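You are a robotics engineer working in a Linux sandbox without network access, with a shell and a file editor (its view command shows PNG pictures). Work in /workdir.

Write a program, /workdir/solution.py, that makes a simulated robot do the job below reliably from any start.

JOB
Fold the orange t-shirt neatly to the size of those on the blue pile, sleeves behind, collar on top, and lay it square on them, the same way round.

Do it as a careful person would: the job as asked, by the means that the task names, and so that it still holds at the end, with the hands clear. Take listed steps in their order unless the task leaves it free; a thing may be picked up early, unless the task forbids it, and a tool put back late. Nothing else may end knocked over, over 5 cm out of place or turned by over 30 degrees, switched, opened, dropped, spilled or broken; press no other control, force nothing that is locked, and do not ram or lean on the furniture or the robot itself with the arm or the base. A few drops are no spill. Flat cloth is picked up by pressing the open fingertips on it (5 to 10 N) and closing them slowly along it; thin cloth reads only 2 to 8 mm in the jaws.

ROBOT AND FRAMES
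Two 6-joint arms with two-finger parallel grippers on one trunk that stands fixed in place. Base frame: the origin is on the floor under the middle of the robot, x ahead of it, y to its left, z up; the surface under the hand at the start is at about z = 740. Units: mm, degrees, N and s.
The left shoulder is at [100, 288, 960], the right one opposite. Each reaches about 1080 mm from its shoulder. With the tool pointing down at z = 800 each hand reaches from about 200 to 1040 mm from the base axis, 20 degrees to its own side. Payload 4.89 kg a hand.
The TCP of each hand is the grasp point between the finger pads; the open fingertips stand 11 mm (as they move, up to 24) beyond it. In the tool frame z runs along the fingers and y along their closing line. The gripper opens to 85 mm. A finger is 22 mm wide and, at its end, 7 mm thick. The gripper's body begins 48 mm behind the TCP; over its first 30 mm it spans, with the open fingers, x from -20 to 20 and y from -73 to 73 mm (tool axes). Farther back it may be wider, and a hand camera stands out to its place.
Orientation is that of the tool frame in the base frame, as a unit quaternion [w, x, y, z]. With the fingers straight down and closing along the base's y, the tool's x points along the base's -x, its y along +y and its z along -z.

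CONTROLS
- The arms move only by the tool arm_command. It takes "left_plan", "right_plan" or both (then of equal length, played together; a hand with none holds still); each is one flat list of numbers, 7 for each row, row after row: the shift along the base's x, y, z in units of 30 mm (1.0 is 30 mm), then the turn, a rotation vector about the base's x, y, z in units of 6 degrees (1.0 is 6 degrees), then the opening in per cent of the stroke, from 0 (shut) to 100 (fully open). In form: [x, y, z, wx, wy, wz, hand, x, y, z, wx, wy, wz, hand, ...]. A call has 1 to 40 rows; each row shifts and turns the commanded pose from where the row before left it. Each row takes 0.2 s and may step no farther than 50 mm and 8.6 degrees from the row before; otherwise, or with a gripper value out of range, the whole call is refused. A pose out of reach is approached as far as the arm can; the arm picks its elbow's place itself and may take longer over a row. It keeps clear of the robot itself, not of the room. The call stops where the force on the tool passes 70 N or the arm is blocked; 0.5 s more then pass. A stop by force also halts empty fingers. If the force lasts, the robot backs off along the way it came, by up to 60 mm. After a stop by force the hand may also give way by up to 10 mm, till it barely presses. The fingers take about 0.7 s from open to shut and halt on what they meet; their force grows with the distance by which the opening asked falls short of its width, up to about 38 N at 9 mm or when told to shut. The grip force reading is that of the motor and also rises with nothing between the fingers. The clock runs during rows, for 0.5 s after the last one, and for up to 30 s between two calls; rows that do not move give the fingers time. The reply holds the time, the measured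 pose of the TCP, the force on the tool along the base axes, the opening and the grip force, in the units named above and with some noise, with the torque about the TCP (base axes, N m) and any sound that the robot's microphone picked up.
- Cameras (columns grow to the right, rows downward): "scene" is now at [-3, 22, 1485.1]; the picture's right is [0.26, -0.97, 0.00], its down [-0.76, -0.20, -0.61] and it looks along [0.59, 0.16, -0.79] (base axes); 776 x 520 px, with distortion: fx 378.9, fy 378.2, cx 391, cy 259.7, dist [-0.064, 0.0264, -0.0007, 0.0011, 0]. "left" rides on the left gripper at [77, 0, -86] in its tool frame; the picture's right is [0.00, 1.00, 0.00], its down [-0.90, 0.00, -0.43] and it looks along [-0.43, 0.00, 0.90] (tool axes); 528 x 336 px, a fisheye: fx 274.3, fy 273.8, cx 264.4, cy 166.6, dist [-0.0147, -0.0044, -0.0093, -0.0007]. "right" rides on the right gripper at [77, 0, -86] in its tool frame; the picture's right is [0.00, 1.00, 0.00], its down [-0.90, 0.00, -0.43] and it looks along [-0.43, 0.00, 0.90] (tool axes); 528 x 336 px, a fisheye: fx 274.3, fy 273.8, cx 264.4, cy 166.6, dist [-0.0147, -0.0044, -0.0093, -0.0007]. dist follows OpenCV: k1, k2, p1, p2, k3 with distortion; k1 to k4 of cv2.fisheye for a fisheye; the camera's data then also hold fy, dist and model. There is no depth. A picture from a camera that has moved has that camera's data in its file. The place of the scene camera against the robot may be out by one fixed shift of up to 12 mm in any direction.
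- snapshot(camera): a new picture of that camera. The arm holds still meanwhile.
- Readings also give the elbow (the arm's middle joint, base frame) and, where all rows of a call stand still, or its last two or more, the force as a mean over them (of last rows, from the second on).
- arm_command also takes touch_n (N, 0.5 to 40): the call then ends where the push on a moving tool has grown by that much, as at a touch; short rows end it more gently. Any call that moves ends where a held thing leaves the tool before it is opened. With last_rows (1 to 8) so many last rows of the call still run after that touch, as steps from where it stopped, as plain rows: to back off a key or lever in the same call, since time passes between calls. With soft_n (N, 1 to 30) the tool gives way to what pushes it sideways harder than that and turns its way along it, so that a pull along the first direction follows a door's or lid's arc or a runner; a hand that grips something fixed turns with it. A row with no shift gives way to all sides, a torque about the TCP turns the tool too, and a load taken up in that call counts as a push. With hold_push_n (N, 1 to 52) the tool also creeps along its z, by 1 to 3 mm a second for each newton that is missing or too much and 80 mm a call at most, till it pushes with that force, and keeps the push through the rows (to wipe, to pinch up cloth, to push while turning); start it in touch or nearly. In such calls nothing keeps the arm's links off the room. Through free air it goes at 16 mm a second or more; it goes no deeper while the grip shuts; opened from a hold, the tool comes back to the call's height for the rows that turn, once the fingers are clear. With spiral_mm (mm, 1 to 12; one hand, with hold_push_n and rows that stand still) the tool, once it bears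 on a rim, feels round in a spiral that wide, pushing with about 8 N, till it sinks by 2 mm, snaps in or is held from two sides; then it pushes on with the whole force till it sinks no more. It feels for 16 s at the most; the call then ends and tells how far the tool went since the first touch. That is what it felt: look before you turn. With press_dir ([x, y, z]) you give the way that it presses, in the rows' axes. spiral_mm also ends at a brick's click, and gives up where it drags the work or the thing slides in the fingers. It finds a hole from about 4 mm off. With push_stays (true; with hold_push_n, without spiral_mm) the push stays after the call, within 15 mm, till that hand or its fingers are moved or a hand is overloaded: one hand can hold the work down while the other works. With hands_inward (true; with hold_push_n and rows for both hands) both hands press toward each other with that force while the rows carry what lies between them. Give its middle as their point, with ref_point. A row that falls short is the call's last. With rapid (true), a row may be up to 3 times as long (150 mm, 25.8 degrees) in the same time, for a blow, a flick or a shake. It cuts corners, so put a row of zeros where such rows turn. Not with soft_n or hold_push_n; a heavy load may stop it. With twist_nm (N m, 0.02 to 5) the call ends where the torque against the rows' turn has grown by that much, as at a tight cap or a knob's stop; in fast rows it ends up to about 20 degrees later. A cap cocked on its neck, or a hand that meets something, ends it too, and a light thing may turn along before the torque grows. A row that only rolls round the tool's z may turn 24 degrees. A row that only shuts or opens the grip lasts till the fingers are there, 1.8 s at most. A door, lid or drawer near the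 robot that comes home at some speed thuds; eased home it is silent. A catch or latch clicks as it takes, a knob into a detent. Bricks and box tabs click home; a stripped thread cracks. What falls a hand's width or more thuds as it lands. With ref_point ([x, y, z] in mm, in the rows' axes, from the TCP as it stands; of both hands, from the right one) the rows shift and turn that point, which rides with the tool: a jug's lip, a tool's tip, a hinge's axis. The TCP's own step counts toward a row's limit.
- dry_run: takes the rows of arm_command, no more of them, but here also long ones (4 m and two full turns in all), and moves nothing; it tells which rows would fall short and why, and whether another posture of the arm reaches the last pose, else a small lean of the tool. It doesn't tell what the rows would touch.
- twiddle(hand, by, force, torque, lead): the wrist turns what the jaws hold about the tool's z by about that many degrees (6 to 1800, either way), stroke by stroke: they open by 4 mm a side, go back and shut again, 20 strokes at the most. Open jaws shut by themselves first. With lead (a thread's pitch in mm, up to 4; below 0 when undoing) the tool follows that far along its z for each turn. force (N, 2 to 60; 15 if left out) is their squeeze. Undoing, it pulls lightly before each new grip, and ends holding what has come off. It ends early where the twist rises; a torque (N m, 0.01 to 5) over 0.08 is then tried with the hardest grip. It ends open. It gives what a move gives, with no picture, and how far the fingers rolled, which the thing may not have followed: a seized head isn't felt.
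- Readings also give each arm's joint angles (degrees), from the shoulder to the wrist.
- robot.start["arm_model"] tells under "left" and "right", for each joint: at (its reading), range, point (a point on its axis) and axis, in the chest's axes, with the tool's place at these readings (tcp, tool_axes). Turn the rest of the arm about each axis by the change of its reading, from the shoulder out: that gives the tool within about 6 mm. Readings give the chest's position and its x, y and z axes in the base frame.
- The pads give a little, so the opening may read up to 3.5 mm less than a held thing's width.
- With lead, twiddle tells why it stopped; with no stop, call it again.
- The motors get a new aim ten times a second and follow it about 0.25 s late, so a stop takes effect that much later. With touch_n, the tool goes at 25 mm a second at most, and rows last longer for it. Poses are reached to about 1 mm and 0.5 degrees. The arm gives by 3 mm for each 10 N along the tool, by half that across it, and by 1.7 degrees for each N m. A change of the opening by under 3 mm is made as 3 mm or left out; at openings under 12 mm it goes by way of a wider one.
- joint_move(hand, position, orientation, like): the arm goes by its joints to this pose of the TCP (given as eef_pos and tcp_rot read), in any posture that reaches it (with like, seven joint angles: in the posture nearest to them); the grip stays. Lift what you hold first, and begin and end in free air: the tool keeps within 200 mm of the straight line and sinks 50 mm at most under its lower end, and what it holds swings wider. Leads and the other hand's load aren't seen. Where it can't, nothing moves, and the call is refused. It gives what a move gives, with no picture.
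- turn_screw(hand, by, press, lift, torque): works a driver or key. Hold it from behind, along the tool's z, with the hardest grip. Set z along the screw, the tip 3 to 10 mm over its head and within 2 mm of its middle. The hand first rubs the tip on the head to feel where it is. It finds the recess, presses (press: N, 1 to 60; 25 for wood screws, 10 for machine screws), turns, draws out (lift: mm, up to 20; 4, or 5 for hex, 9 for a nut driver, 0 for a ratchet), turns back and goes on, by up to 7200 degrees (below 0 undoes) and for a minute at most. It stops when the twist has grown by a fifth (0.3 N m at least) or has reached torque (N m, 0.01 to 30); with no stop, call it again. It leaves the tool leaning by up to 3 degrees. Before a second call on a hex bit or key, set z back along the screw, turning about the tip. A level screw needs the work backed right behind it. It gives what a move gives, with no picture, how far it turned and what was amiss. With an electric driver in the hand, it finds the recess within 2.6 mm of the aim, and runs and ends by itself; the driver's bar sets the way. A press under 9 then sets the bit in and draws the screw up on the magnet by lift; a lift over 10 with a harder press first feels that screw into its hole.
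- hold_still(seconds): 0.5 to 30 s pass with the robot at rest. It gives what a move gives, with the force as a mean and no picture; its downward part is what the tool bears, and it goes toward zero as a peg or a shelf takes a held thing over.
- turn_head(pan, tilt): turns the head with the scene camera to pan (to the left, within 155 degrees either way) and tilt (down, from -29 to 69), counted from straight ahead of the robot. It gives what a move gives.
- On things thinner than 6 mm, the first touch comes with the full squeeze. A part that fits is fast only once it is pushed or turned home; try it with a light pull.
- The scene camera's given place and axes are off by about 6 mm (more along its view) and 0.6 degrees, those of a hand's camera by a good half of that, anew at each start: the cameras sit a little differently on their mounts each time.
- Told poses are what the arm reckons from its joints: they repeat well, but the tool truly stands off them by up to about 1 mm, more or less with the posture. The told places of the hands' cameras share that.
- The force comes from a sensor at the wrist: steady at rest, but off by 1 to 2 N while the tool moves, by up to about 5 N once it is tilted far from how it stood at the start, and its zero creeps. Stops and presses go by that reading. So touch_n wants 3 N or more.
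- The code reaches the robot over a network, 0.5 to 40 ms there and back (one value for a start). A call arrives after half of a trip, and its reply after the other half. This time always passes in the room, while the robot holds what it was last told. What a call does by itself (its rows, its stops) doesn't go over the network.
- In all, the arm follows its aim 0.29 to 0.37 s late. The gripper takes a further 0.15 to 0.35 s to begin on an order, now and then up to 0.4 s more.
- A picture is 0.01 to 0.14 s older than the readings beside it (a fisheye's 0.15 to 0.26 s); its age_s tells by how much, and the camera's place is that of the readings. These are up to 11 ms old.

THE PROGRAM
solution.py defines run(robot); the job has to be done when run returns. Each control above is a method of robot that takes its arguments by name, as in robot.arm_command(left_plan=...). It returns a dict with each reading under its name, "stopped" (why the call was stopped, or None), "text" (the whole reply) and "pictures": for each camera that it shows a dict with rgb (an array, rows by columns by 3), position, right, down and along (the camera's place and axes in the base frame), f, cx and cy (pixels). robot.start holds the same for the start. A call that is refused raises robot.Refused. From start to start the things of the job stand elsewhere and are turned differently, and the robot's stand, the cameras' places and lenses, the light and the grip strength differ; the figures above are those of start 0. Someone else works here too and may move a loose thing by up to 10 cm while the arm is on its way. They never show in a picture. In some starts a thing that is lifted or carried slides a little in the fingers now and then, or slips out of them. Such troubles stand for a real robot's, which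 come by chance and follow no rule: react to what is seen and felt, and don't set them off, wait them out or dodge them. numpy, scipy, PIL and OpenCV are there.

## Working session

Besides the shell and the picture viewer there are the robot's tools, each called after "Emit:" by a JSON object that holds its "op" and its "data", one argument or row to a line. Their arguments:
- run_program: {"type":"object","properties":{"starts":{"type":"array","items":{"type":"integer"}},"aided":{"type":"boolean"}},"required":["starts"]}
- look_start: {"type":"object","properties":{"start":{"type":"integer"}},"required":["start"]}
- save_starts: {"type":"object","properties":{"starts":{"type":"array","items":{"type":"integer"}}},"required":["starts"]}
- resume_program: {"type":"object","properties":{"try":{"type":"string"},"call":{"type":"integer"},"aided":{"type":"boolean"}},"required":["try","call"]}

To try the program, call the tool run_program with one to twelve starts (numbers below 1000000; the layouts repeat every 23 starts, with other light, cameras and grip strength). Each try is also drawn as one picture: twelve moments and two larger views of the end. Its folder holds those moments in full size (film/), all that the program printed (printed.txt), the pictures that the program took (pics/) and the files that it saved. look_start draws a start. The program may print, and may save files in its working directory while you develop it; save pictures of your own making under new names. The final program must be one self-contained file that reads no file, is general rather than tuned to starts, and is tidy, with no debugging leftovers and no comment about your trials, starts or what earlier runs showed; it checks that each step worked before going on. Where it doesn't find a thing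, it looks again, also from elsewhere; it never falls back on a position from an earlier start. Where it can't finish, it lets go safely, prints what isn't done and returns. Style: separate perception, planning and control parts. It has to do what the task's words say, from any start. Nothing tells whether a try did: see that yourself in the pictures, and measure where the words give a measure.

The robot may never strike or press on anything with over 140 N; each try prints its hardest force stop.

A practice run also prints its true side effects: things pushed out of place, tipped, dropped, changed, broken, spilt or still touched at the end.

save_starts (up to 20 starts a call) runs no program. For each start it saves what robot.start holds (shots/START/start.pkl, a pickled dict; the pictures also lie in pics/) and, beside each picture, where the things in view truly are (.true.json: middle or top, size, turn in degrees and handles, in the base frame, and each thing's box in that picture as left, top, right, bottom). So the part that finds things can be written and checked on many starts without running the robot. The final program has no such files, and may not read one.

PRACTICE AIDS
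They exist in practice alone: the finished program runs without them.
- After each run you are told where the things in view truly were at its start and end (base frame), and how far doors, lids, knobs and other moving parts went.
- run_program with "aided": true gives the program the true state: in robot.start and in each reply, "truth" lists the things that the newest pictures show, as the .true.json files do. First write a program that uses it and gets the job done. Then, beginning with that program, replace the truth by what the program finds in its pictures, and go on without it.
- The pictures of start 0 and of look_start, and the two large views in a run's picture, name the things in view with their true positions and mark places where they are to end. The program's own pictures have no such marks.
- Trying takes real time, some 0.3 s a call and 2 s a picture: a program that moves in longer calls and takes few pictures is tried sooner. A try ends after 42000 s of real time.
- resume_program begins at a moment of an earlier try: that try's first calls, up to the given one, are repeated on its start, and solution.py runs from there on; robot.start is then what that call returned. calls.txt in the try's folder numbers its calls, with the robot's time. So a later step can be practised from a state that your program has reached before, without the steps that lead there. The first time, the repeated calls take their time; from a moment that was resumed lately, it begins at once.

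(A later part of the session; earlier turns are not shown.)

```bash
cd /workdir; cat f/c_find.py; cat src/p2_kin.py
```

```text
def seam_depth(view, frame, seam):
    """How much darker than both its sides a curved seam is, at the best place near where it is expected."""
    points, normals = frame.place(seam[0]), frame.direction(seam[1])
    shifts = frame.direction(np.stack(np.meshgrid(np.arange(-14, 15, 2.0), np.arange(-12, 13, 2.0)), -1).reshape(-1, 1, 2))
    depths = []
    for colours, _, _ in view.layers:
        shade = cv2.GaussianBlur(np.log(colours.sum(-1) + 20), (0, 0), 1.5 / view.cell)
        inner, on, outer = (view.at(points + shifts + offset * normals, shade) for offset in (-7, 0, 7))
        depths.append(np.percentile(np.minimum(inner, outer) - on, 40, axis=1).max())
    return float(max(depths))


def shows_front(view, shirt):
    """Whether the deep scoop of the collar's front lies on top."""
    return seam_depth(view, shirt, symmetric((24, 62), (45, 55), (63, 42), (75, 22), (80, 0))) > 0.014


def find_pile(pictures, table):
    """Roughly where the blue pile is, or None."""
    points = TopView(pictures, table, table, blue, PILE_HEIGHT, 4).blob()
    return points.mean(0) if len(points) * 4 ** 2 > 0.3 * PILE_LENGTH * PILE_WIDTH else None


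def measure_pile(picture, near, turn=None):
    """The pile's frame, or None if it is not seen clearly. Its collar tells the direction unless that is known."""
    view = TopView([picture], around(near, 270), None, blue, PILE_HEIGHT - 3, 1.5)
    points = view.blob(near)
    if len(points) < 500:
        return None
    middle, _, square = cv2.minAreaRect(points.astype(np.float32))
    turns = (square, square + 90) if turn is None else (turn + wrap(square - turn, 90),)
    pile, match = max((fit_outline(view, box(PILE_LENGTH, PILE_WIDTH), Frame(middle, t), 21, 7.5) for t in turns),
                      key=lambda fit: fit[1])
    if turn is None:
        collar = symmetric((-105, 62), (-85, 56), (-72, 48), (-64, 40), (-50, 30), (-44, 15), (-43, 0))
        lead = seam_depth(view, pile, collar) - seam_depth(view, pile.moved(turn=180), collar)
        if abs(lead) < 0.012:
            return None
        pile = pile.moved(turn=180 * (lead < 0))
    return pile if match > 0.5 else None


def find_sleeves(view, laid, ends):
    """Each hand's sleeve tip and the way it points, in a shirt that two hands have laid down by two corners.

    laid points the way the hands went and ends are their last places. They held both sleeves, or a sleeve
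    and the opposite corner of the hem. Returns None if the shirt looks like neither.
    """
    held = {hand: (ends[hand], laid.side(hand) * laid.axes[1]) for hand in HANDS}
    options = [(find_skirt(view, laid)[1], held)]
    for hand in HANDS:
        side = -laid.side(hand)
        sleeve, hem = mirror(SLEEVE_TIP, -side), mirror(HEM, side)
        turned = Frame((0, 0), angle(ends[OTHER[hand]] - ends[hand]) - angle(hem - sleeve))
        guess = Frame((ends["left"] + ends["right"]) / 2 - turned.place((sleeve + hem) / 2), turned.turn)
        line = [ARMPIT + (110, 0), ARMPIT, SLEEVE_END, SLEEVE_TIP, NECK, (12, 0), mirror(NECK), mirror(NECK + SLEEVE_TIP) / 2]
        shirt, match = fit_outline(view, outline(mirror(line, side)[::side]), guess, 60, 20)
        loose = shirt.place(mirror(SLEEVE_TIP, side)), shirt.direction(mirror(heading(100), side))
        options.append((match, {**held, OTHER[hand]: loose}))
    match, sleeves = max(options, key=lambda option: option[0])
    return sleeves if match > 0.45 else None


def find_skirt(view, laid):
    """The shirt's frame, from its lower half, after it was laid down by both sleeves; and how well that fits."""
    return fit_outline(view, symmetric((LENGTH, 0), HEM, HEM - (170, 0)), laid.moved(SLEEVE_TIP[0], turn=180), 70, 15)


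def extent(points, frame):
    """The frame moved to the middle of a patch, and the patch's length and width."""
    low, high = np.percentile(frame.local(points), (1.5, 98.5), axis=0)
    return frame.moved(*(low + high) / 2), (high - low) / 0.97



def shoulder(hand):
    return np.array([60.0, 420.0 * SIDE[hand], 960.0])


def tool_down(yaw=0.0, lean=(0.0, 0.0)):
    """Fingers down. At yaw 0 they close along y, the camera toward the robot; they point along lean (degrees)."""
    return (Rotation.from_rotvec([lean[1], -lean[0], 0], degrees=True)
            * Rotation.from_euler("z", yaw, degrees=True) * Rotation.from_quat([0, 1, 0, 0]))


class Posture:
    """Where an arm's links stand, elbow up, with its fingertips at tip."""

    def __init__(self, hand, tip, rotation):
        self.tip, self.axes = np.asarray(tip, float), rotation.as_matrix()
        base, forward = shoulder(hand), self.axes[:, 2]
        self.wrist = self.tip - (242 + TIP) * forward
        reach = self.wrist - base
        swing = angle(reach) + SIDE[hand] * np.degrees(np.arcsin(min(134 / np.hypot(*reach[:2]), 1)))
        out, across = np.append(heading(swing), 0), np.append(heading(swing + 90), 0)
        link = np.cross(forward, across)
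        self.bend = np.linalg.norm(link)
        link /= max(self.bend, 1e-6)
        self.roll = np.degrees(np.arctan2(-link @ self.axes[:, 1], -link @ self.axes[:, 0]))
        self.knuckle = self.wrist - 100 * link
        ahead, up = (self.knuckle - base) @ out, self.knuckle[2] - base[2]
        self.stretch = np.hypot(ahead, up)
        rise = np.arctan2(up, ahead) + np.arccos(np.clip(
            (425 ** 2 + self.stretch ** 2 - 392 ** 2) / (850 * self.stretch), -1, 1))
        self.elbow = base + 425 * (np.cos(rise) * out + [0, 0, np.sin(rise)])
        self.forearm_end = base + ahead * out + [0, 0, up]
        self.base, self.inward = base, -SIDE[hand] * across

    def rods(self, width=30.0):
        """The arm and its gripper as rods (end, end, radius)."""
        def tool(x, y, z):
            return self.tip + self.axes @ [x, y, z - TIP]
        rods = [(self.base + 138 * self.inward, self.elbow + 138 * self.inward, 70), (self.elbow + 138 * self.inward, self.elbow, 75),
                (self.elbow, self.forearm_end, 52), (self.forearm_end, self.knuckle, 55), (self.knuckle, self.wrist, 55),
                (self.wrist, tool(0, 0, -140), 50), (tool(0, 0, -140), tool(0, 0, -75), 40), (tool(60, 0, -105), tool(85, 0, -100), 30)]
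        for side in (1, -1):
            pad = side * (width / 2 + 5)
            rods += [(tool(0, pad, TIP - 10 - width / 8), tool(0, pad, -20), 14), (tool(0, pad + 8 * side, -25), tool(0, 55 * side, -65), 22)]
        return rods


class Pose:
    """Fingertips' place, yaw and lean of the tool, and the opening in mm (None: as it is)."""

    def __init__(self, tip, yaw, lean=(0.0, 0.0), opening=None):
        self.tip, self.yaw, self.lean, self.opening = np.array(tip, float), float(yaw), np.array(lean, float), opening

    def rotation(self):
        return tool_down(self.yaw, self.lean)

    def but(self, shift=(0, 0, 0), **changes):
        return Pose(**{**vars(self), "tip": self.tip + shift, **changes})


def bearing(hand, xy):
    """The yaw at which the wrist is in the middle of its range there."""
    return angle(np.asarray(xy)[:2] - shoulder(hand)[:2]) + 12 * SIDE[hand]


def within_reach(hand, pose, along=None, stretch=790):
    """The pose, leant outward (or only along a given line) as far as the arm needs to get there."""
    outward = heading(bearing(hand, pose.tip))
    way, most = (outward, 100) if along is None else (along * np.sign(along @ outward + 1e-9), 50)
    for more in range(0, most, 3):
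        leant = pose.but(lean=pose.lean + more * way)
        if Posture(hand, leant.tip, leant.rotation()).stretch < stretch:
            break
    while Posture(hand, leant.tip, leant.rotation()).stretch < 250 and leant.lean @ outward > 3:
        leant = leant.but(lean=leant.lean - 3 * outward)
    return leant
```

```bash
cd /workdir; cat src/p5_act.py src/x_lib.py src/x_lib2.py src/x_log.py src/e5.py src/r5.py src/r6.py
```

```text
class Arms:
    """Moves both hands through poses and takes pictures."""

    def __init__(self, robot):
        self.robot, self.reading = robot, robot.start
        self.opening = {hand: self.width(hand) if self.width(hand) > 15 else 0.0 for hand in HANDS}

    def width(self, hand):
        return self.reading[hand + "_gripper_width"]

    def force(self, hand):
        return np.array(self.reading[hand + "_wrist_force"], float)

    def pose(self, hand):
        w, x, y, z = self.reading[hand + "_tcp_rot"]
        rotation = Rotation.from_quat([x, y, z, w])
        forward = rotation.apply([0, 0, 1])
        tip = np.array(self.reading[hand + "_eef_pos"], float) + TIP * forward
        lean = unit(forward[:2]) * np.degrees(np.arccos(np.clip(-forward[2], -1, 1)))
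        yaw = (tool_down(0, lean).inv() * rotation).as_rotvec(degrees=True)[2]
        middle = bearing(hand, tip)
        return Pose(tip, middle + wrap(-yaw - middle), lean)

    def move(self, paths, step=48.0, turn=8.0, settle=0):
        """Takes the hands through lists of poses, side by side; step and turn are the most for one row."""
        paths = {hand: path if isinstance(path, list) else [path] for hand, path in paths.items()}
        now = {hand: self.pose(hand) for hand in paths}
        rows = {hand: [] for hand in paths}
        for k in range(max(map(len, paths.values()))):
            goal = {hand: path[k] if k < len(path) and path[k] else now[hand] for hand, path in paths.items()}
            count = max(self._rows_needed(now[hand], goal[hand], step, turn) for hand in paths)
            for hand in paths:
                if goal[hand].opening is not None:
                    self.opening[hand] = goal[hand].opening
                rows[hand] += self._rows(now[hand], goal[hand], count, self.opening[hand])
            now = goal
        for hand in paths:
            rows[hand] += [[0.0] * 6 + rows[hand][-1][6:]] * settle
        for first in range(0, len(rows[hand]), 40):
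            plans = {h + "_plan": np.ravel(rows[h][first:first + 40]).tolist() for h in rows}
            self.take(self.robot.arm_command(rapid=step > 48 or turn > 8, **plans))
            if self.reading["stopped"]:
                break

    def take(self, reading):
        self.reading = reading

    @staticmethod
    def _rows_needed(a, b, step, turn):
        tilt = np.linalg.norm(b.lean - a.lean)
        way = np.linalg.norm(b.tip - a.tip) + TIP * np.radians(tilt)
        return int(max(1, np.ceil(way / step), np.ceil((abs(b.yaw - a.yaw) * (1 + tilt / 400) + tilt) / turn)))

    @staticmethod
    def _rows(a, b, count, opening):
        parts = np.linspace(0, 1, count + 1)
        turns = [tool_down(a.yaw + t * (b.yaw - a.yaw), a.lean + t * (b.lean - a.lean)) for t in parts]
        places = [a.tip + t * (b.tip - a.tip) - TIP * turn.apply([0, 0, 1]) for t, turn in zip(parts, turns)]
        return [[*((places[i + 1] - places[i]) / 30), *((turns[i + 1] * turns[i].inv()).as_rotvec(degrees=True) / 6),
                 min(100.0, opening / 0.85)] for i in range(count)]

    def pictures(self, *cameras):
        bodies = []
        for hand in HANDS:
            pose = self.pose(hand)
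            bodies += Posture(hand, pose.tip, pose.rotation()).rods(self.width(hand))
        return [dict(self.snapshot(name), bodies=bodies, name=name) for name in cameras]

    def snapshot(self, name):
        return self.robot.snapshot(camera=name)["pictures"][name]


class Grip:
    def __init__(s, edge, out, bite=24., gap=7., end=None, margin=16., scoop=0., height=0., yaw=None):
        s.edge, s.out, s.bite, s.gap, s.end, s.margin, s.scoop, s.height, s.yaw = np.array(edge, float), unit(out), bite, gap, end, margin, scoop, height, yaw
    def centre(s): return s.edge - s.out * (s.bite - s.gap) / 2
    def pose(s, hand, height):
        mid = bearing(hand, s.edge) if s.yaw is None else s.yaw
        yaw = mid + (angle(s.out) + 90 - mid + 90) % 180 - 90
        return within_reach(hand, Pose(above(s.centre(), height), yaw, -s.out * s.scoop, s.bite + s.gap), heading(yaw), 803)
    def offset(s, view, p, n, span):
        o, c = view.edges(p + np.outer([-6, 0, 6], [n[1], -n[0]]), np.array([n] * 3), span)
        return float(np.median(o)) if np.median(c) > 0.55 else 0.
    def refine(s, view, span=22):
        e0 = s.edge.copy()
        for _ in range(2):
            s.edge = s.edge + s.out * s.offset(view, s.edge, s.out, span)
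            if s.end is not None: s.edge = s.edge + s.end * s.offset(view, s.edge - 0.8 * s.bite * s.out + s.margin * s.end, s.end, span)
        print('     refine', e0.round(), (s.edge - e0).round())
def around(p, r): return (p[0] - r, p[0] + r, p[1] - r, p[1] + r)
def tip_grip(pts, d, inset=17, opening=40):
    s = pts @ d; near = pts[s > s.max() - 45]; end = pts[s > s.max() - 8].mean(0); ax = unit(end - near.mean(0)); n = np.array([-ax[1], ax[0]])
    g = Grip(end - inset * ax + n * opening / 2, n, opening / 2, opening / 2); g.edge = end - inset * ax; g.tipdir = g.axis = ax; g.inset = inset
    return g
TWIST = {}
def pinch(A, grips, force=7., after=True, tries=2):
    R = {h: g.pose(h, 85) for h, g in grips.items()}
    A.move(R, 110, 22, settle=1)
    for (h, g), pic in zip(grips.items(), A.pictures(*grips)):
        v = TopView([pic], around(g.edge, 90), height=2 + g.height, cell=1.5)
        if hasattr(g, 'tipdir'):
            pts = v.blob(g.edge); pts = pts[np.linalg.norm(pts - g.edge, axis=1) < 55]
            if len(pts) > 50: e = tip_grip(pts, g.tipdir, g.inset).edge; print('     tip', g.edge.round(), (e - g.edge).round()); g.edge = e
        else: g.refine(v)
        if hasattr(g, 'axis'): TWIST[h] = R[h].yaw - angle(g.axis)
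    F0 = {h: A.force(h)[2] for h in grips}
    low = {h: 2.0 + g.height * 0.55 - (2 - tries) for h, g in grips.items()}
    A.move({h: [R[h].but(tip=above(g.centre(), low[h] + dz)) for dz in (45, 10, 0)] for h, g in grips.items()})
    print('     press', {h: round(A.force(h)[2] - F0[h], 1) for h in grips})
    A.move({h: A.pose(h).but((0, 0, float(np.clip((A.force(h)[2] - F0[h] - force) * 0.3, -2.5 - 0.2 * grips[h].height, 6))), opening=0.) for h in grips})
    A.move({h: A.pose(h) for h in grips}) if max(A.width(h) for h in grips) > 22 else None
    if after: A.pictures(*grips)
    missed = {h: g for h, g in grips.items() if A.width(h) < 0.6}
    if missed and not tries: stop(A, 'missed')
    if missed and tries:
        A.move({h: A.pose(h).but((0, 0, 60), opening=30.) for h in missed}, 60)
        for g in missed.values(): g.bite += 8 * (not hasattr(g, 'tipdir'))
        pinch(A, missed, force, after, tries - 1)
def stop(A, why):
    print('STOP', why)
    if type(A.robot).__name__ != 'Mock': raise SystemExit(why)
def with_axis(g, axis): g.axis = np.array(axis); return g
def yaw_for(A, h, axis):
    y = A.pose(h).yaw; return float(np.clip(y + wrap(TWIST[h] + angle(axis) - y), -140, 140))
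def look_pose(h, xy, height=380):
    return within_reach(h, Pose(above(np.array(xy) + (35, 0), height), 0, (-13, 0), 85.))
def look(A, c, hands=HANDS, spread=135, height=380, dx=0):
    A.move({h: look_pose(h, (c[0] + dx * SIDE[h], c[1] + SIDE[h] * spread * (len(hands) - 1)), height) for h in hands}, 110, 22, settle=1)
    pics = A.pictures(*hands); A.pictures('scene'); A.rept(); return pics
def release(A, away, brush=0., lift=110, then=None):
    A.move({h: [A.pose(h).but(opening=24.)] + [A.pose(h).but((*(a * f * max(brush, 8)), 0 if brush else 12 * f)) for f in ((.5, 1) if brush else (1,))]
            + [within_reach(h, A.pose(h).but((*(a * (brush + 12)), z))) for z in (45, lift)] for h, a in away.items()})
def pair(F, yaws, s, height, d, lean=(0, 0)):
    sg = np.sign(F.axes[1][1])
    return {h: within_reach(h, Pose(above(F.place((s, sg * SIDE[h] * d / 2)), height), yaws[h], lean)) for h in HANDS}
def zipp(ways): return {h: [w[h] for w in ways] for h in HANDS}
def hang(A, F, s, height, d, dstep, first=200):
    a, b = A.pose('left'), A.pose('right')
    yaws = {h: yaw_for(A, h, F.axes[1] * np.sign(F.axes[1][1]) * SIDE[h]) for h in HANDS}
    top = pair(F, yaws, s, height, d)
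    up = {h: within_reach(h, A.pose(h).but((*(0.3 * (top[h].tip - A.pose(h).tip)[:2]), first))) for h in HANDS}
    A.move(zipp([up, top]), 80, 16, settle=1)
    for i in range(7):
        n = unit(A.pose('left').tip - A.pose('right').tip); T = (A.force('right') - A.force('left')) @ n / 2
        if T > 1.2 or not dstep or min(A.width(h) for h in HANDS) < 0.6: break
        d += dstep; A.move(pair(F, yaws, s, height, d))
    if T > 3: d -= min(25, (T - 2) * 3)
    print('   held', round(d), 'T', round(T, 1)); A.pictures('scene'); A.rept()
    if min(A.width(h) for h in HANDS) < 0.6: stop(A, 'lost')
    return yaws, d
def lay(A, F, L, d, dstep):
    """F: where the hands end, and their way"""
    yaws, d = hang(A, F, -L - 50, L + 50, d, dstep)
    A.move(zipp([pair(F, yaws, s, z, d) for s, z in ((-L - 35, L - 5), (-0.45 * L, 0.33 * L), (-50, 28), (0, 14))]))
def fold_sleeve(A, h, S, side, g, tilt, zend, UF=104, brush=40):
    a = A.pose(h); e = S.local(g.edge - g.bite * g.out); out = S.axes @ g.out; out2 = S.direction(out * (1, -1))
    b = above(S.place((e[0], side * (2 * UF + 17) - e[1])), zend); r = distance(a.tip, b) / 2
    yaw = a.yaw + (angle(out2) - angle(g.out) + 90) % 180 - 90
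    path = []
    for t in np.linspace(0, np.pi, 7)[1:]:
        f = (1 - np.cos(t)) / 2
        path.append(within_reach(h, Pose(a.tip + (b - a.tip) * f + [0, 0, 0.62 * r * np.sin(t) + tilt / 9 * f], a.yaw + (yaw - a.yaw) * t / np.pi, a.lean * (1 - f) - out2 * tilt * t / np.pi), None, 770))
    A.move({h: path}, 60, 20); A.pictures(h)
    release(A, {h: out2}, brush)
def carry(A, K, half_w, length, pile, across_end, tilt=45, bite=30):
    """K: frame at the collar end of the face-down package"""
    grips = {}
    for h in HANDS:
        side = SIDE[h] * np.sign(K.axes[1][1]); o = K.axes[1] * side
        if across_end: grips[h] = Grip(K.place((length, side * (half_w - 24))), K.axes[0], bite, 14, o, 24, scoop=9, height=10, yaw=90 * -SIDE[h])
        else: grips[h] = Grip(K.place((length - 20, side * half_w)), o, bite + 4, 12, K.axes[0], 20, scoop=9, height=10)
        grips[h].axis = o
    pinch(A, grips)
    F = pile; d = distance(A.pose('left').tip, A.pose('right').tip) + (0 if across_end else -8)
    l = length - (bite if across_end else 20); s0 = -length / 2; end = s0 + l
    yaws, d = hang(A, F, s0 - 20, 41 + length + 30, d, 0, 130)
    A.pictures('left', 'right')
    ways = [pair(F, yaws, s, 41 + z, d, -F.axes[0] * tilt * f) for s, z, f in ((s0 - 5, l - 5, .2), (s0 + 0.4 * l, 0.68 * l, .5), (end - 35, 60, .9), (end + 4, 20, 1))]
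    A.move(zipp(ways), 40); A.pictures('scene'); A.rept()
    release(A, {h: F.axes[0] for h in HANDS}, 30 if across_end else 0)
def pile_frame(A):
    p = A.things['pile']; return Frame(p['centre'], p['yaw'] - 90)
def fold_side(A, h, S, side, g, material, UF, zend, brush=40, arc=0.62):
    a = A.pose(h); out = S.axes @ g.out; out2 = S.direction(out * (1, -1))
    b = above(S.place((material[0], side * (2 * UF + 17 - material[1]))), zend); r = distance(a.tip, b) / 2
    yaw = a.yaw + (angle(out2) - angle(g.out) + 90) % 180 - 90
    path = []
    for t in np.linspace(0, np.pi, 7)[1:]:
        f = (1 - np.cos(t)) / 2
        path.append(within_reach(h, Pose(a.tip + (b - a.tip) * f + [0, 0, arc * r * np.sin(t)], a.yaw + (yaw - a.yaw) * t / np.pi, a.lean * (1 - f)), None, 770))
    A.move({h: path}, 60, 20); A.pictures(h, 'scene')
    release(A, {h: out2}, brush)
def sides(A, S, table, UF=90, part=0.55):
    v = TopView(A.pictures('left', 'right'), table)
    S, s = fit_outline(v, SHOULDERS, S, 30, 8); print('half', S.origin, S.turn, s)
    grips = {}
    t = unit(SLEEVE_END - SLEEVE_TIP); n = np.array([-t[1], t[0]]); cuff = SLEEVE_TIP + (SLEEVE_END - SLEEVE_TIP) * part
    for h in HANDS: grips[h] = Grip(S.place(mirror(cuff, SIDE[h])), S.direction(mirror(n, SIDE[h])))
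    pinch(A, grips, after=False)
    fold_side(A, 'left', S, 1, grips['left'], cuff - 24 * n, UF, 16)
    A.move(dict(left=look_pose('left', S.place((120, 300)), 300)), 110, 22)
    fold_side(A, 'right', S, -1, grips['right'], cuff - 24 * n, UF, 22)
    pics = look(A, S.place((120, 0)), height=280)
    pts = S.local(TopView(pics, table, height=10).blob()); lo, hi = np.percentile(pts, 1.5, axis=0), np.percentile(pts, 98.5, axis=0); print('package', lo, hi)
    return S, lo, hi

def flip(A, S, lo, hi, F, base, tilt=60, bite=22, inset=20, want=2.0, zend=12, short=0., brush=35, first=41, pull=6, drop=0, swing=None, spread=18):
    mid = (lo[1] + hi[1]) / 2; half_w = (hi[1] - lo[1]) / 2; length = hi[0] - lo[0] + 6
    grips = {}
    for h in HANDS:
        side = SIDE[h] * np.sign(S.axes[1][1]); o = S.axes[1] * side
        grips[h] = with_axis(Grip(S.place((hi[0] + 3 - drop, mid + side * (half_w - inset))), S.axes[0], bite, 14, o, inset, scoop=9, height=8, yaw=90 * -SIDE[h]), o)
    pinch(A, grips)
    d = distance(A.pose('left').tip, A.pose('right').tip)
    l = length - bite - drop; s0 = -length / 2 + short; end = s0 + l
    yaws = {h: yaw_for(A, h, F.axes[1] * np.sign(F.axes[1][1]) * SIDE[h]) for h in HANDS}
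    S2 = Frame(S.place((hi[0], mid)), S.turn); y0 = {h: A.pose(h).yaw for h in HANDS}
    A.move(zipp([pair(S2, y0, -15, 30, d + 3), pair(S2, y0, -80, 160, d + .55 * spread), pair(S2, y0, -190, length + 30, d + .9 * spread), pair(F, yaws, s0 - 15, 41 + length + 20, d + spread)]), 70, 16, settle=1); d += spread
    print('   held', d); A.pictures('left', 'right', 'scene'); A.rept()
    ways = [pair(F, yaws, s, z, d, -F.axes[0] * tilt * f) for s, z, f in ((s0 - 3, first + l - 5, .2), (s0 + 0.4 * l, (first + base) / 2 + 0.68 * l, .5), (end - 35, base + 60, .9), (end - 5, base + zend + 5, 1), (end + pull, base + zend, 1))]
    A.move(zipp(ways), 40); A.pictures('left', 'right', 'scene'); A.rept()
    release(A, {h: F.axes[0] for h in HANDS}, brush)

def profile(A, h, F, s=0, dist=230):
    side = np.sign(F.axes[1][1]) * SIDE[h]; way = -F.axes[1] * side
    p = Pose(above(F.place((s, side * dist)), 70), angle(way), way * 48, 85.)
    A.move({h: [p.but((0, 0, 120)), p]}, 110, 22, settle=1); A.pictures(h); A.move({h: p.but((0, 0, 150))}, 110, 22)

import pickle
T0 = time.time()
class Logged(Arms):
    n = 0; tag = ''; log = []; truth = None
    def __init__(s, robot):
        Arms.__init__(s, robot); s.truth = robot.start.get('truth'); s.things = {}; s.keep()
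    def keep(s):
        for t in (s.truth['things'] if isinstance(s.truth, dict) else s.truth) or []:
            if 'orange' in t['name']: s.things['shirt'] = t
            elif t['centre'][2] > 765: s.things['pile'] = t
    def take(s, r):
        s.reading = r; s.n += 1; s.truth = r.get('truth', s.truth); s.keep(); s.log.append({k: v for k, v in r.items() if k != 'pictures'})
        import inspect
        tag = [f.function for f in inspect.stack()[1:4] if f.function != 'move'][0]
        print(f"#{s.n} {tag} t{r['time_s']} W{time.time()-T0:.0f}", (r['stopped'] or '')[:90], *[f"| {s.pose(h).tip.round().astype(int).tolist()} F{r[h+'_wrist_force']} w{r[h+'_gripper_width']}".replace(', ', ',') for h in HANDS], flush=True)
    def snapshot(s, name):
        r = s.robot.snapshot(camera=name); s.n += 1; s.truth = r.get('truth', s.truth); s.keep(); s.log.append(dict(snap=name, truth=r.get('truth')))
        pickle.dump(s.log, open('log.pkl', 'wb')); return r['pictures'][name]
    def rept(s):
        t = s.things.get('shirt')
        if t: print('     truth', str(np.array(t['own_corners']).astype(int).tolist()).replace(' ', ''), 'neck', t['neck'], 'top', t['top_z'], flush=True)

def run(robot):
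    try: job(robot)
    except SystemExit as e: print('ABORT', e)
def job(robot):
    A = Logged(robot); A.rept(); pile = pile_frame(A)
    X = pile.origin[0] < 650
    table, yc, x0 = ((355, 1150, -690, 690), 200, 400) if X else ((408, 1190, -750, 635), 100, 450)
    A.take(robot.turn_head(pan=4, tilt=45))
    c = np.array(A.things['shirt']['centre'][:2])
    A.move(dict(left=look_pose('left', c, 300), right=look_pose('right', pile.origin - (0, 60), 330)), 110, 22, settle=1)
    pics = A.pictures('left', 'right', 'scene')
    pts = TopView(pics[:1], table, height=6).blob(); far = pts[np.argmax(np.linalg.norm(pts - pts.mean(0), axis=1))]
    print('far', far, A.things['shirt']['own_corners'][3])
    A.move(dict(right=Pose((500, -520, 1080), 0)), 110, 22)
    pinch(A, dict(left=tip_grip(pts[np.linalg.norm(pts - far, axis=1) < 60], unit(far - pts.mean(0)))))
    a = A.pose('left'); xr = x0 + 190; ya, yb = yc - 200, yc + 330
    yaw = yaw_for(A, 'left', (0, 1))
    def L(y, z): return within_reach('left', Pose(above((xr, y), z), yaw))
    A.move(dict(left=[a.but((0, 0, 250)), L(ya, 600)]), 80, 16, settle=1)
    A.move(dict(left=[L(ya + 15, 500), L(ya + 370, 130), L(yb, 20)], right=[None, None, look_pose('right', (xr, ya + 60), 330)]), 48, 16, settle=1)
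    pts = TopView(A.pictures('right'), table, height=4).blob(); A.rept()
    pinch(A, dict(right=tip_grip(pts, np.array([0, -1.]))))
    F = Frame((x0 + 40, yc + 20), 180)
    lay(A, F, 320, max(430, distance(A.pose('left').tip, A.pose('right').tip) - 30), 25)
    s_, h_ = A.pose('left').tip[:2], A.pose('right').tip[:2]
    release(A, dict(right=unit([-1, -1])))
    v = TopView(look(A, F.place((-190, 60)), ['right'], height=400), table)
    S_, H_ = mirror(SLEEVE_TIP), HEM
    g = Frame((0, 0), angle(h_ - s_) - angle(H_ - S_)); g = Frame((s_ + h_) / 2 - g.place((S_ + H_) / 2), g.turn)
    shape = outline([ARMPIT, SLEEVE_END, SLEEVE_TIP, NECK, (12, 0), mirror(NECK), mirror((NECK + SLEEVE_TIP) / 2)])
    f, s = fit_outline(v, shape, g, 60, 20); print('diag', f.origin, f.turn, s)
    ax = f.direction(unit(SLEEVE_TIP - NECK)); out = np.array([-ax[1], ax[0]]); tip = f.place(SLEEVE_TIP)
    k = np.array(max(A.things['shirt']['own_corners'][2:], key=lambda c: distance(c, s_))[:2]); print('c2', tip, k)
    if distance(k, tip) > 35: tip = k
    pinch(A, dict(right=with_axis(Grip(tip - 17 * ax, out, end=ax, margin=17), ax)))
    F = Frame((x0 + 380, yc + 10), 0)
    lay(A, F, 360, 440, 25)
    release(A, {h: unit([1, SIDE[h]]) for h in HANDS})
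    v = TopView(look(A, F.place((-220, 0))), table)
    f, s = fit_outline(v, SKIRT, Frame(F.place((110, 0)), 180), 70, 15); print('skirt', f.origin, f.turn, s)
    if s < 0.35: stop(A, 'skirt')
    grips = {}
    for h in HANDS:
        side = -SIDE[h]; k = f.place(mirror(HEM, side)); o = f.axes[1] * side
        grips[h] = Grip(k - 17 * o, f.axes[0], end=o, margin=17, yaw=-90 * SIDE[h]) if X else Grip(k - 16 * f.axes[0], o, end=f.axes[0])
        grips[h].axis = o
    pinch(A, grips)
    F = Frame((x0, yc), 0); l = LENGTH - (24 if X else 16)
    yaws, d = hang(A, F, -50, LENGTH + 40, distance(A.pose('left').tip, A.pose('right').tip) - (6 if X else 18), 10)
    A.move(zipp([pair(F, yaws, s, z, d) for s, z in ((-30, l + 10), (150, 325), (325, 200))])); A.pictures('left', 'right', 'scene'); A.rept()
    A.move(zipp([pair(F, yaws, s, z, d, (-lean, 0)) for s, z, lean in ((255, 170, 0), (185, 150, 0 if X else 8), (125, 115, 0 if X else 16))]), settle=1)
    v = TopView(A.pictures('left', 'right'), table); A.pictures('scene'); A.rept()
    S, s = fit_outline(v, outline(*both_sides(SLEEVE_TIP, NECK, (10, 25), (12, 0))), F, 50, 10); print('shoulders', S.origin, S.turn, s)
    if s < 0.35: S = F
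    yaws = {h: y + S.turn for h, y in yaws.items()}; st = 2 * 238 + 20 - l
    A.move(zipp([pair(S, yaws, s, z, d) for s, z in ((st + 25, 55), (st, 14))]))
    release(A, {h: unit(-S.axes[0] + (0 if X else 2) * SIDE[h] * S.axes[1]) for h in HANDS})
    v = TopView(look(A, S.place((120, 0)), height=330), table)
    S, s = fit_outline(v, SHOULDERS, S, 30, 8); print('half', S.origin, S.turn, s)
    if s < 0.3: stop(A, 'half')
    grips = {}
    for h in HANDS:
        a, b = mirror(SLEEVE_TIP, SIDE[h]), mirror(SLEEVE_END, SIDE[h]); t = unit(b - a)
        grips[h] = Grip(S.place(a + (b - a) * (0.5 if X else 0.72)), S.direction(np.array([-t[1], t[0]]) * SIDE[h]))
    pinch(A, grips)
    fold_sleeve(A, 'left', S, 1, grips['left'], 0, 16)
    A.move(dict(left=look_pose('left', S.place((120, 270)), 330)), 110, 22, settle=1); A.pictures('left')
    fold_sleeve(A, 'right', S, -1, grips['right'], 45 if X else 0, 19, brush=40 if X else 0)
    v = TopView(look(A, S.place((120, 0)), height=280), table, height=10)
    pts = S.local(v.blob()); lo, hi = np.percentile(pts, 1.5, axis=0), np.percentile(pts, 98.5, axis=0); print('package', lo, hi)
    carry(A, S, 106, 238, pile, X)
    look(A, pile.origin, ['right'], height=300)
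def fold_side(A, h, S, side, g, material, UF, zend, brush=40, arc=0.62):
    a = A.pose(h); out = S.axes @ g.out; out2 = S.direction(out * (1, -1))
    b = above(S.place((material[0], side * (2 * UF + 17 - material[1]))), zend); r = distance(a.tip, b) / 2
    yaw = a.yaw + (angle(out2) - angle(g.out) + 90) % 180 - 90
    path = []
    for t in np.linspace(0, np.pi, 7)[1:]:
        f = (1 - np.cos(t)) / 2
        path.append(within_reach(h, Pose(a.tip + (b - a.tip) * f + [0, 0, arc * r * np.sin(t)], a.yaw + (yaw - a.yaw) * t / np.pi, a.lean * (1 - f)), None, 770))
    A.move({h: path}, 60, 20); A.pictures(h, 'scene')
    release(A, {h: out2}, brush)
def sides(A, S, table, UF=90, part=0.55):
    v = TopView(A.pictures('left', 'right'), table)
    S, s = fit_outline(v, SHOULDERS, S, 30, 8); print('half', S.origin, S.turn, s)
    grips = {}
    t = unit(SLEEVE_END - SLEEVE_TIP); n = np.array([-t[1], t[0]]); cuff = SLEEVE_TIP + (SLEEVE_END - SLEEVE_TIP) * part
    for h in HANDS: grips[h] = Grip(S.place(mirror(cuff, SIDE[h])), S.direction(mirror(n, SIDE[h])))
    pinch(A, grips, after=False)
    fold_side(A, 'left', S, 1, grips['left'], cuff - 24 * n, UF, 16)
    A.move(dict(left=look_pose('left', S.place((120, 300)), 300)), 110, 22)
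    fold_side(A, 'right', S, -1, grips['right'], cuff - 24 * n, UF, 22)
    pics = look(A, S.place((120, 0)), height=280)
    pts = S.local(TopView(pics, table, height=10).blob()); lo, hi = np.percentile(pts, 1.5, axis=0), np.percentile(pts, 98.5, axis=0); print('package', lo, hi)
    return S, lo, hi

def flip(A, S, lo, hi, F, base, tilt=60, bite=22, inset=20, want=2.0, zend=12, short=0., brush=35, first=41, pull=6, drop=0, swing=None, spread=18):
    mid = (lo[1] + hi[1]) / 2; half_w = (hi[1] - lo[1]) / 2; length = hi[0] - lo[0] + 6
    grips = {}
    for h in HANDS:
        side = SIDE[h] * np.sign(S.axes[1][1]); o = S.axes[1] * side
        grips[h] = with_axis(Grip(S.place((hi[0] + 3 - drop, mid + side * (half_w - inset))), S.axes[0], bite, 14, o, inset, scoop=9, height=8, yaw=90 * -SIDE[h]), o)
    pinch(A, grips)
    d = distance(A.pose('left').tip, A.pose('right').tip)
    l = length - bite - drop; s0 = -length / 2 + short; end = s0 + l
    yaws = {h: yaw_for(A, h, F.axes[1] * np.sign(F.axes[1][1]) * SIDE[h]) for h in HANDS}
    S2 = Frame(S.place((hi[0], mid)), S.turn); y0 = {h: A.pose(h).yaw for h in HANDS}
    A.move(zipp([pair(S2, y0, -15, 30, d + 3), pair(S2, y0, -80, 160, d + .55 * spread), pair(S2, y0, -190, length + 30, d + .9 * spread), pair(F, yaws, s0 - 15, 41 + length + 20, d + spread)]), 70, 16, settle=1); d += spread
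    print('   held', d); A.pictures('left', 'right', 'scene'); A.rept()
    ways = [pair(F, yaws, s, z, d, -F.axes[0] * tilt * f) for s, z, f in ((s0 - 3, first + l - 5, .2), (s0 + 0.4 * l, (first + base) / 2 + 0.68 * l, .5), (end - 35, base + 60, .9), (end - 5, base + zend + 5, 1), (end + pull, base + zend, 1))]
    A.move(zipp(ways), 40); A.pictures('left', 'right', 'scene'); A.rept()
    release(A, {h: F.axes[0] for h in HANDS}, brush)

def profile(A, h, F, s=0, dist=230):
    side = np.sign(F.axes[1][1]) * SIDE[h]; way = -F.axes[1] * side
    p = Pose(above(F.place((s, side * dist)), 70), angle(way), way * 48, 85.)
    A.move({h: [p.but((0, 0, 120)), p]}, 110, 22, settle=1); A.pictures(h); A.move({h: p.but((0, 0, 150))}, 110, 22)

def slide(A, h, centre, way, by, lean):
    yaw = (angle(way) + 90) % 180 - 90
    def at(s, z): return within_reach(h, Pose(above(centre + way * (s - 122 - 10), z - 12), yaw, way * lean, 85.))
    A.move({h: [at(-30, 160)]}, 110, 22); A.move({h: [at(-30, 40), at(-25, 6 + lean / 6)]}); A.pictures(h)
    A.move({h: [at(by, 6 + lean / 6)]}, 18); A.pictures(h); print('   pile', A.things['pile']['centre'], A.things['pile']['yaw'])
    A.move({h: [at(by - 25, 12), at(by - 40, 160)]}, 60)
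def run(robot):
    A = Logged(robot); table = (355, 1150, -690, 690); pile = Frame((562, -233), -195)
    S, lo, hi = sides(A, Frame((365, 155), 2), table)
    slide(A, 'right', pile.origin, pile.axes[0], 40, 0)
    look(A, pile.place((40, 0)), ['right'], height=300); pile = pile_frame(A); print('pile', pile.origin, pile.turn)
    flip(A, S, lo, hi, pile, 41, tilt=0, short=-14, pull=20, brush=30, zend=10)
    A.move(dict(left=Pose((600, 250, 1000), 0)), 110, 22)
    look(A, pile.origin, ['right'], height=300); profile(A, 'left', pile, 0)
    slide(A, 'right', pile.origin, -pile.axes[0], 170, 22)
    look(A, pile.place((-170, 0)), ['right'], height=300)
def shake(A, v, n=5):
    P = {h: A.pose(h) for h in HANDS}; v = np.array(v, float)
    A.move({h: [P[h].but(v * (-1) ** k) for k in range(n)] + [P[h]] for h in HANDS}, 149, 22, settle=2)
    A.pictures('scene'); A.rept()
def run(robot):
    A = Logged(robot); A.rept()
    A.move({h: A.pose(h).but((60, -8 * SIDE[h], 30)) for h in HANDS})
    shake(A, (60, 0, 0)); shake(A, (0, 0, 70))
    P = {h: A.pose(h) for h in HANDS}
    A.move({h: [P[h].but((140, 0, 30)), P[h].but((270, 0, 60)), P[h].but((140, 0, 30)), P[h]] for h in HANDS}, 149, 22, settle=3)
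    A.pictures('scene'); A.rept()
```

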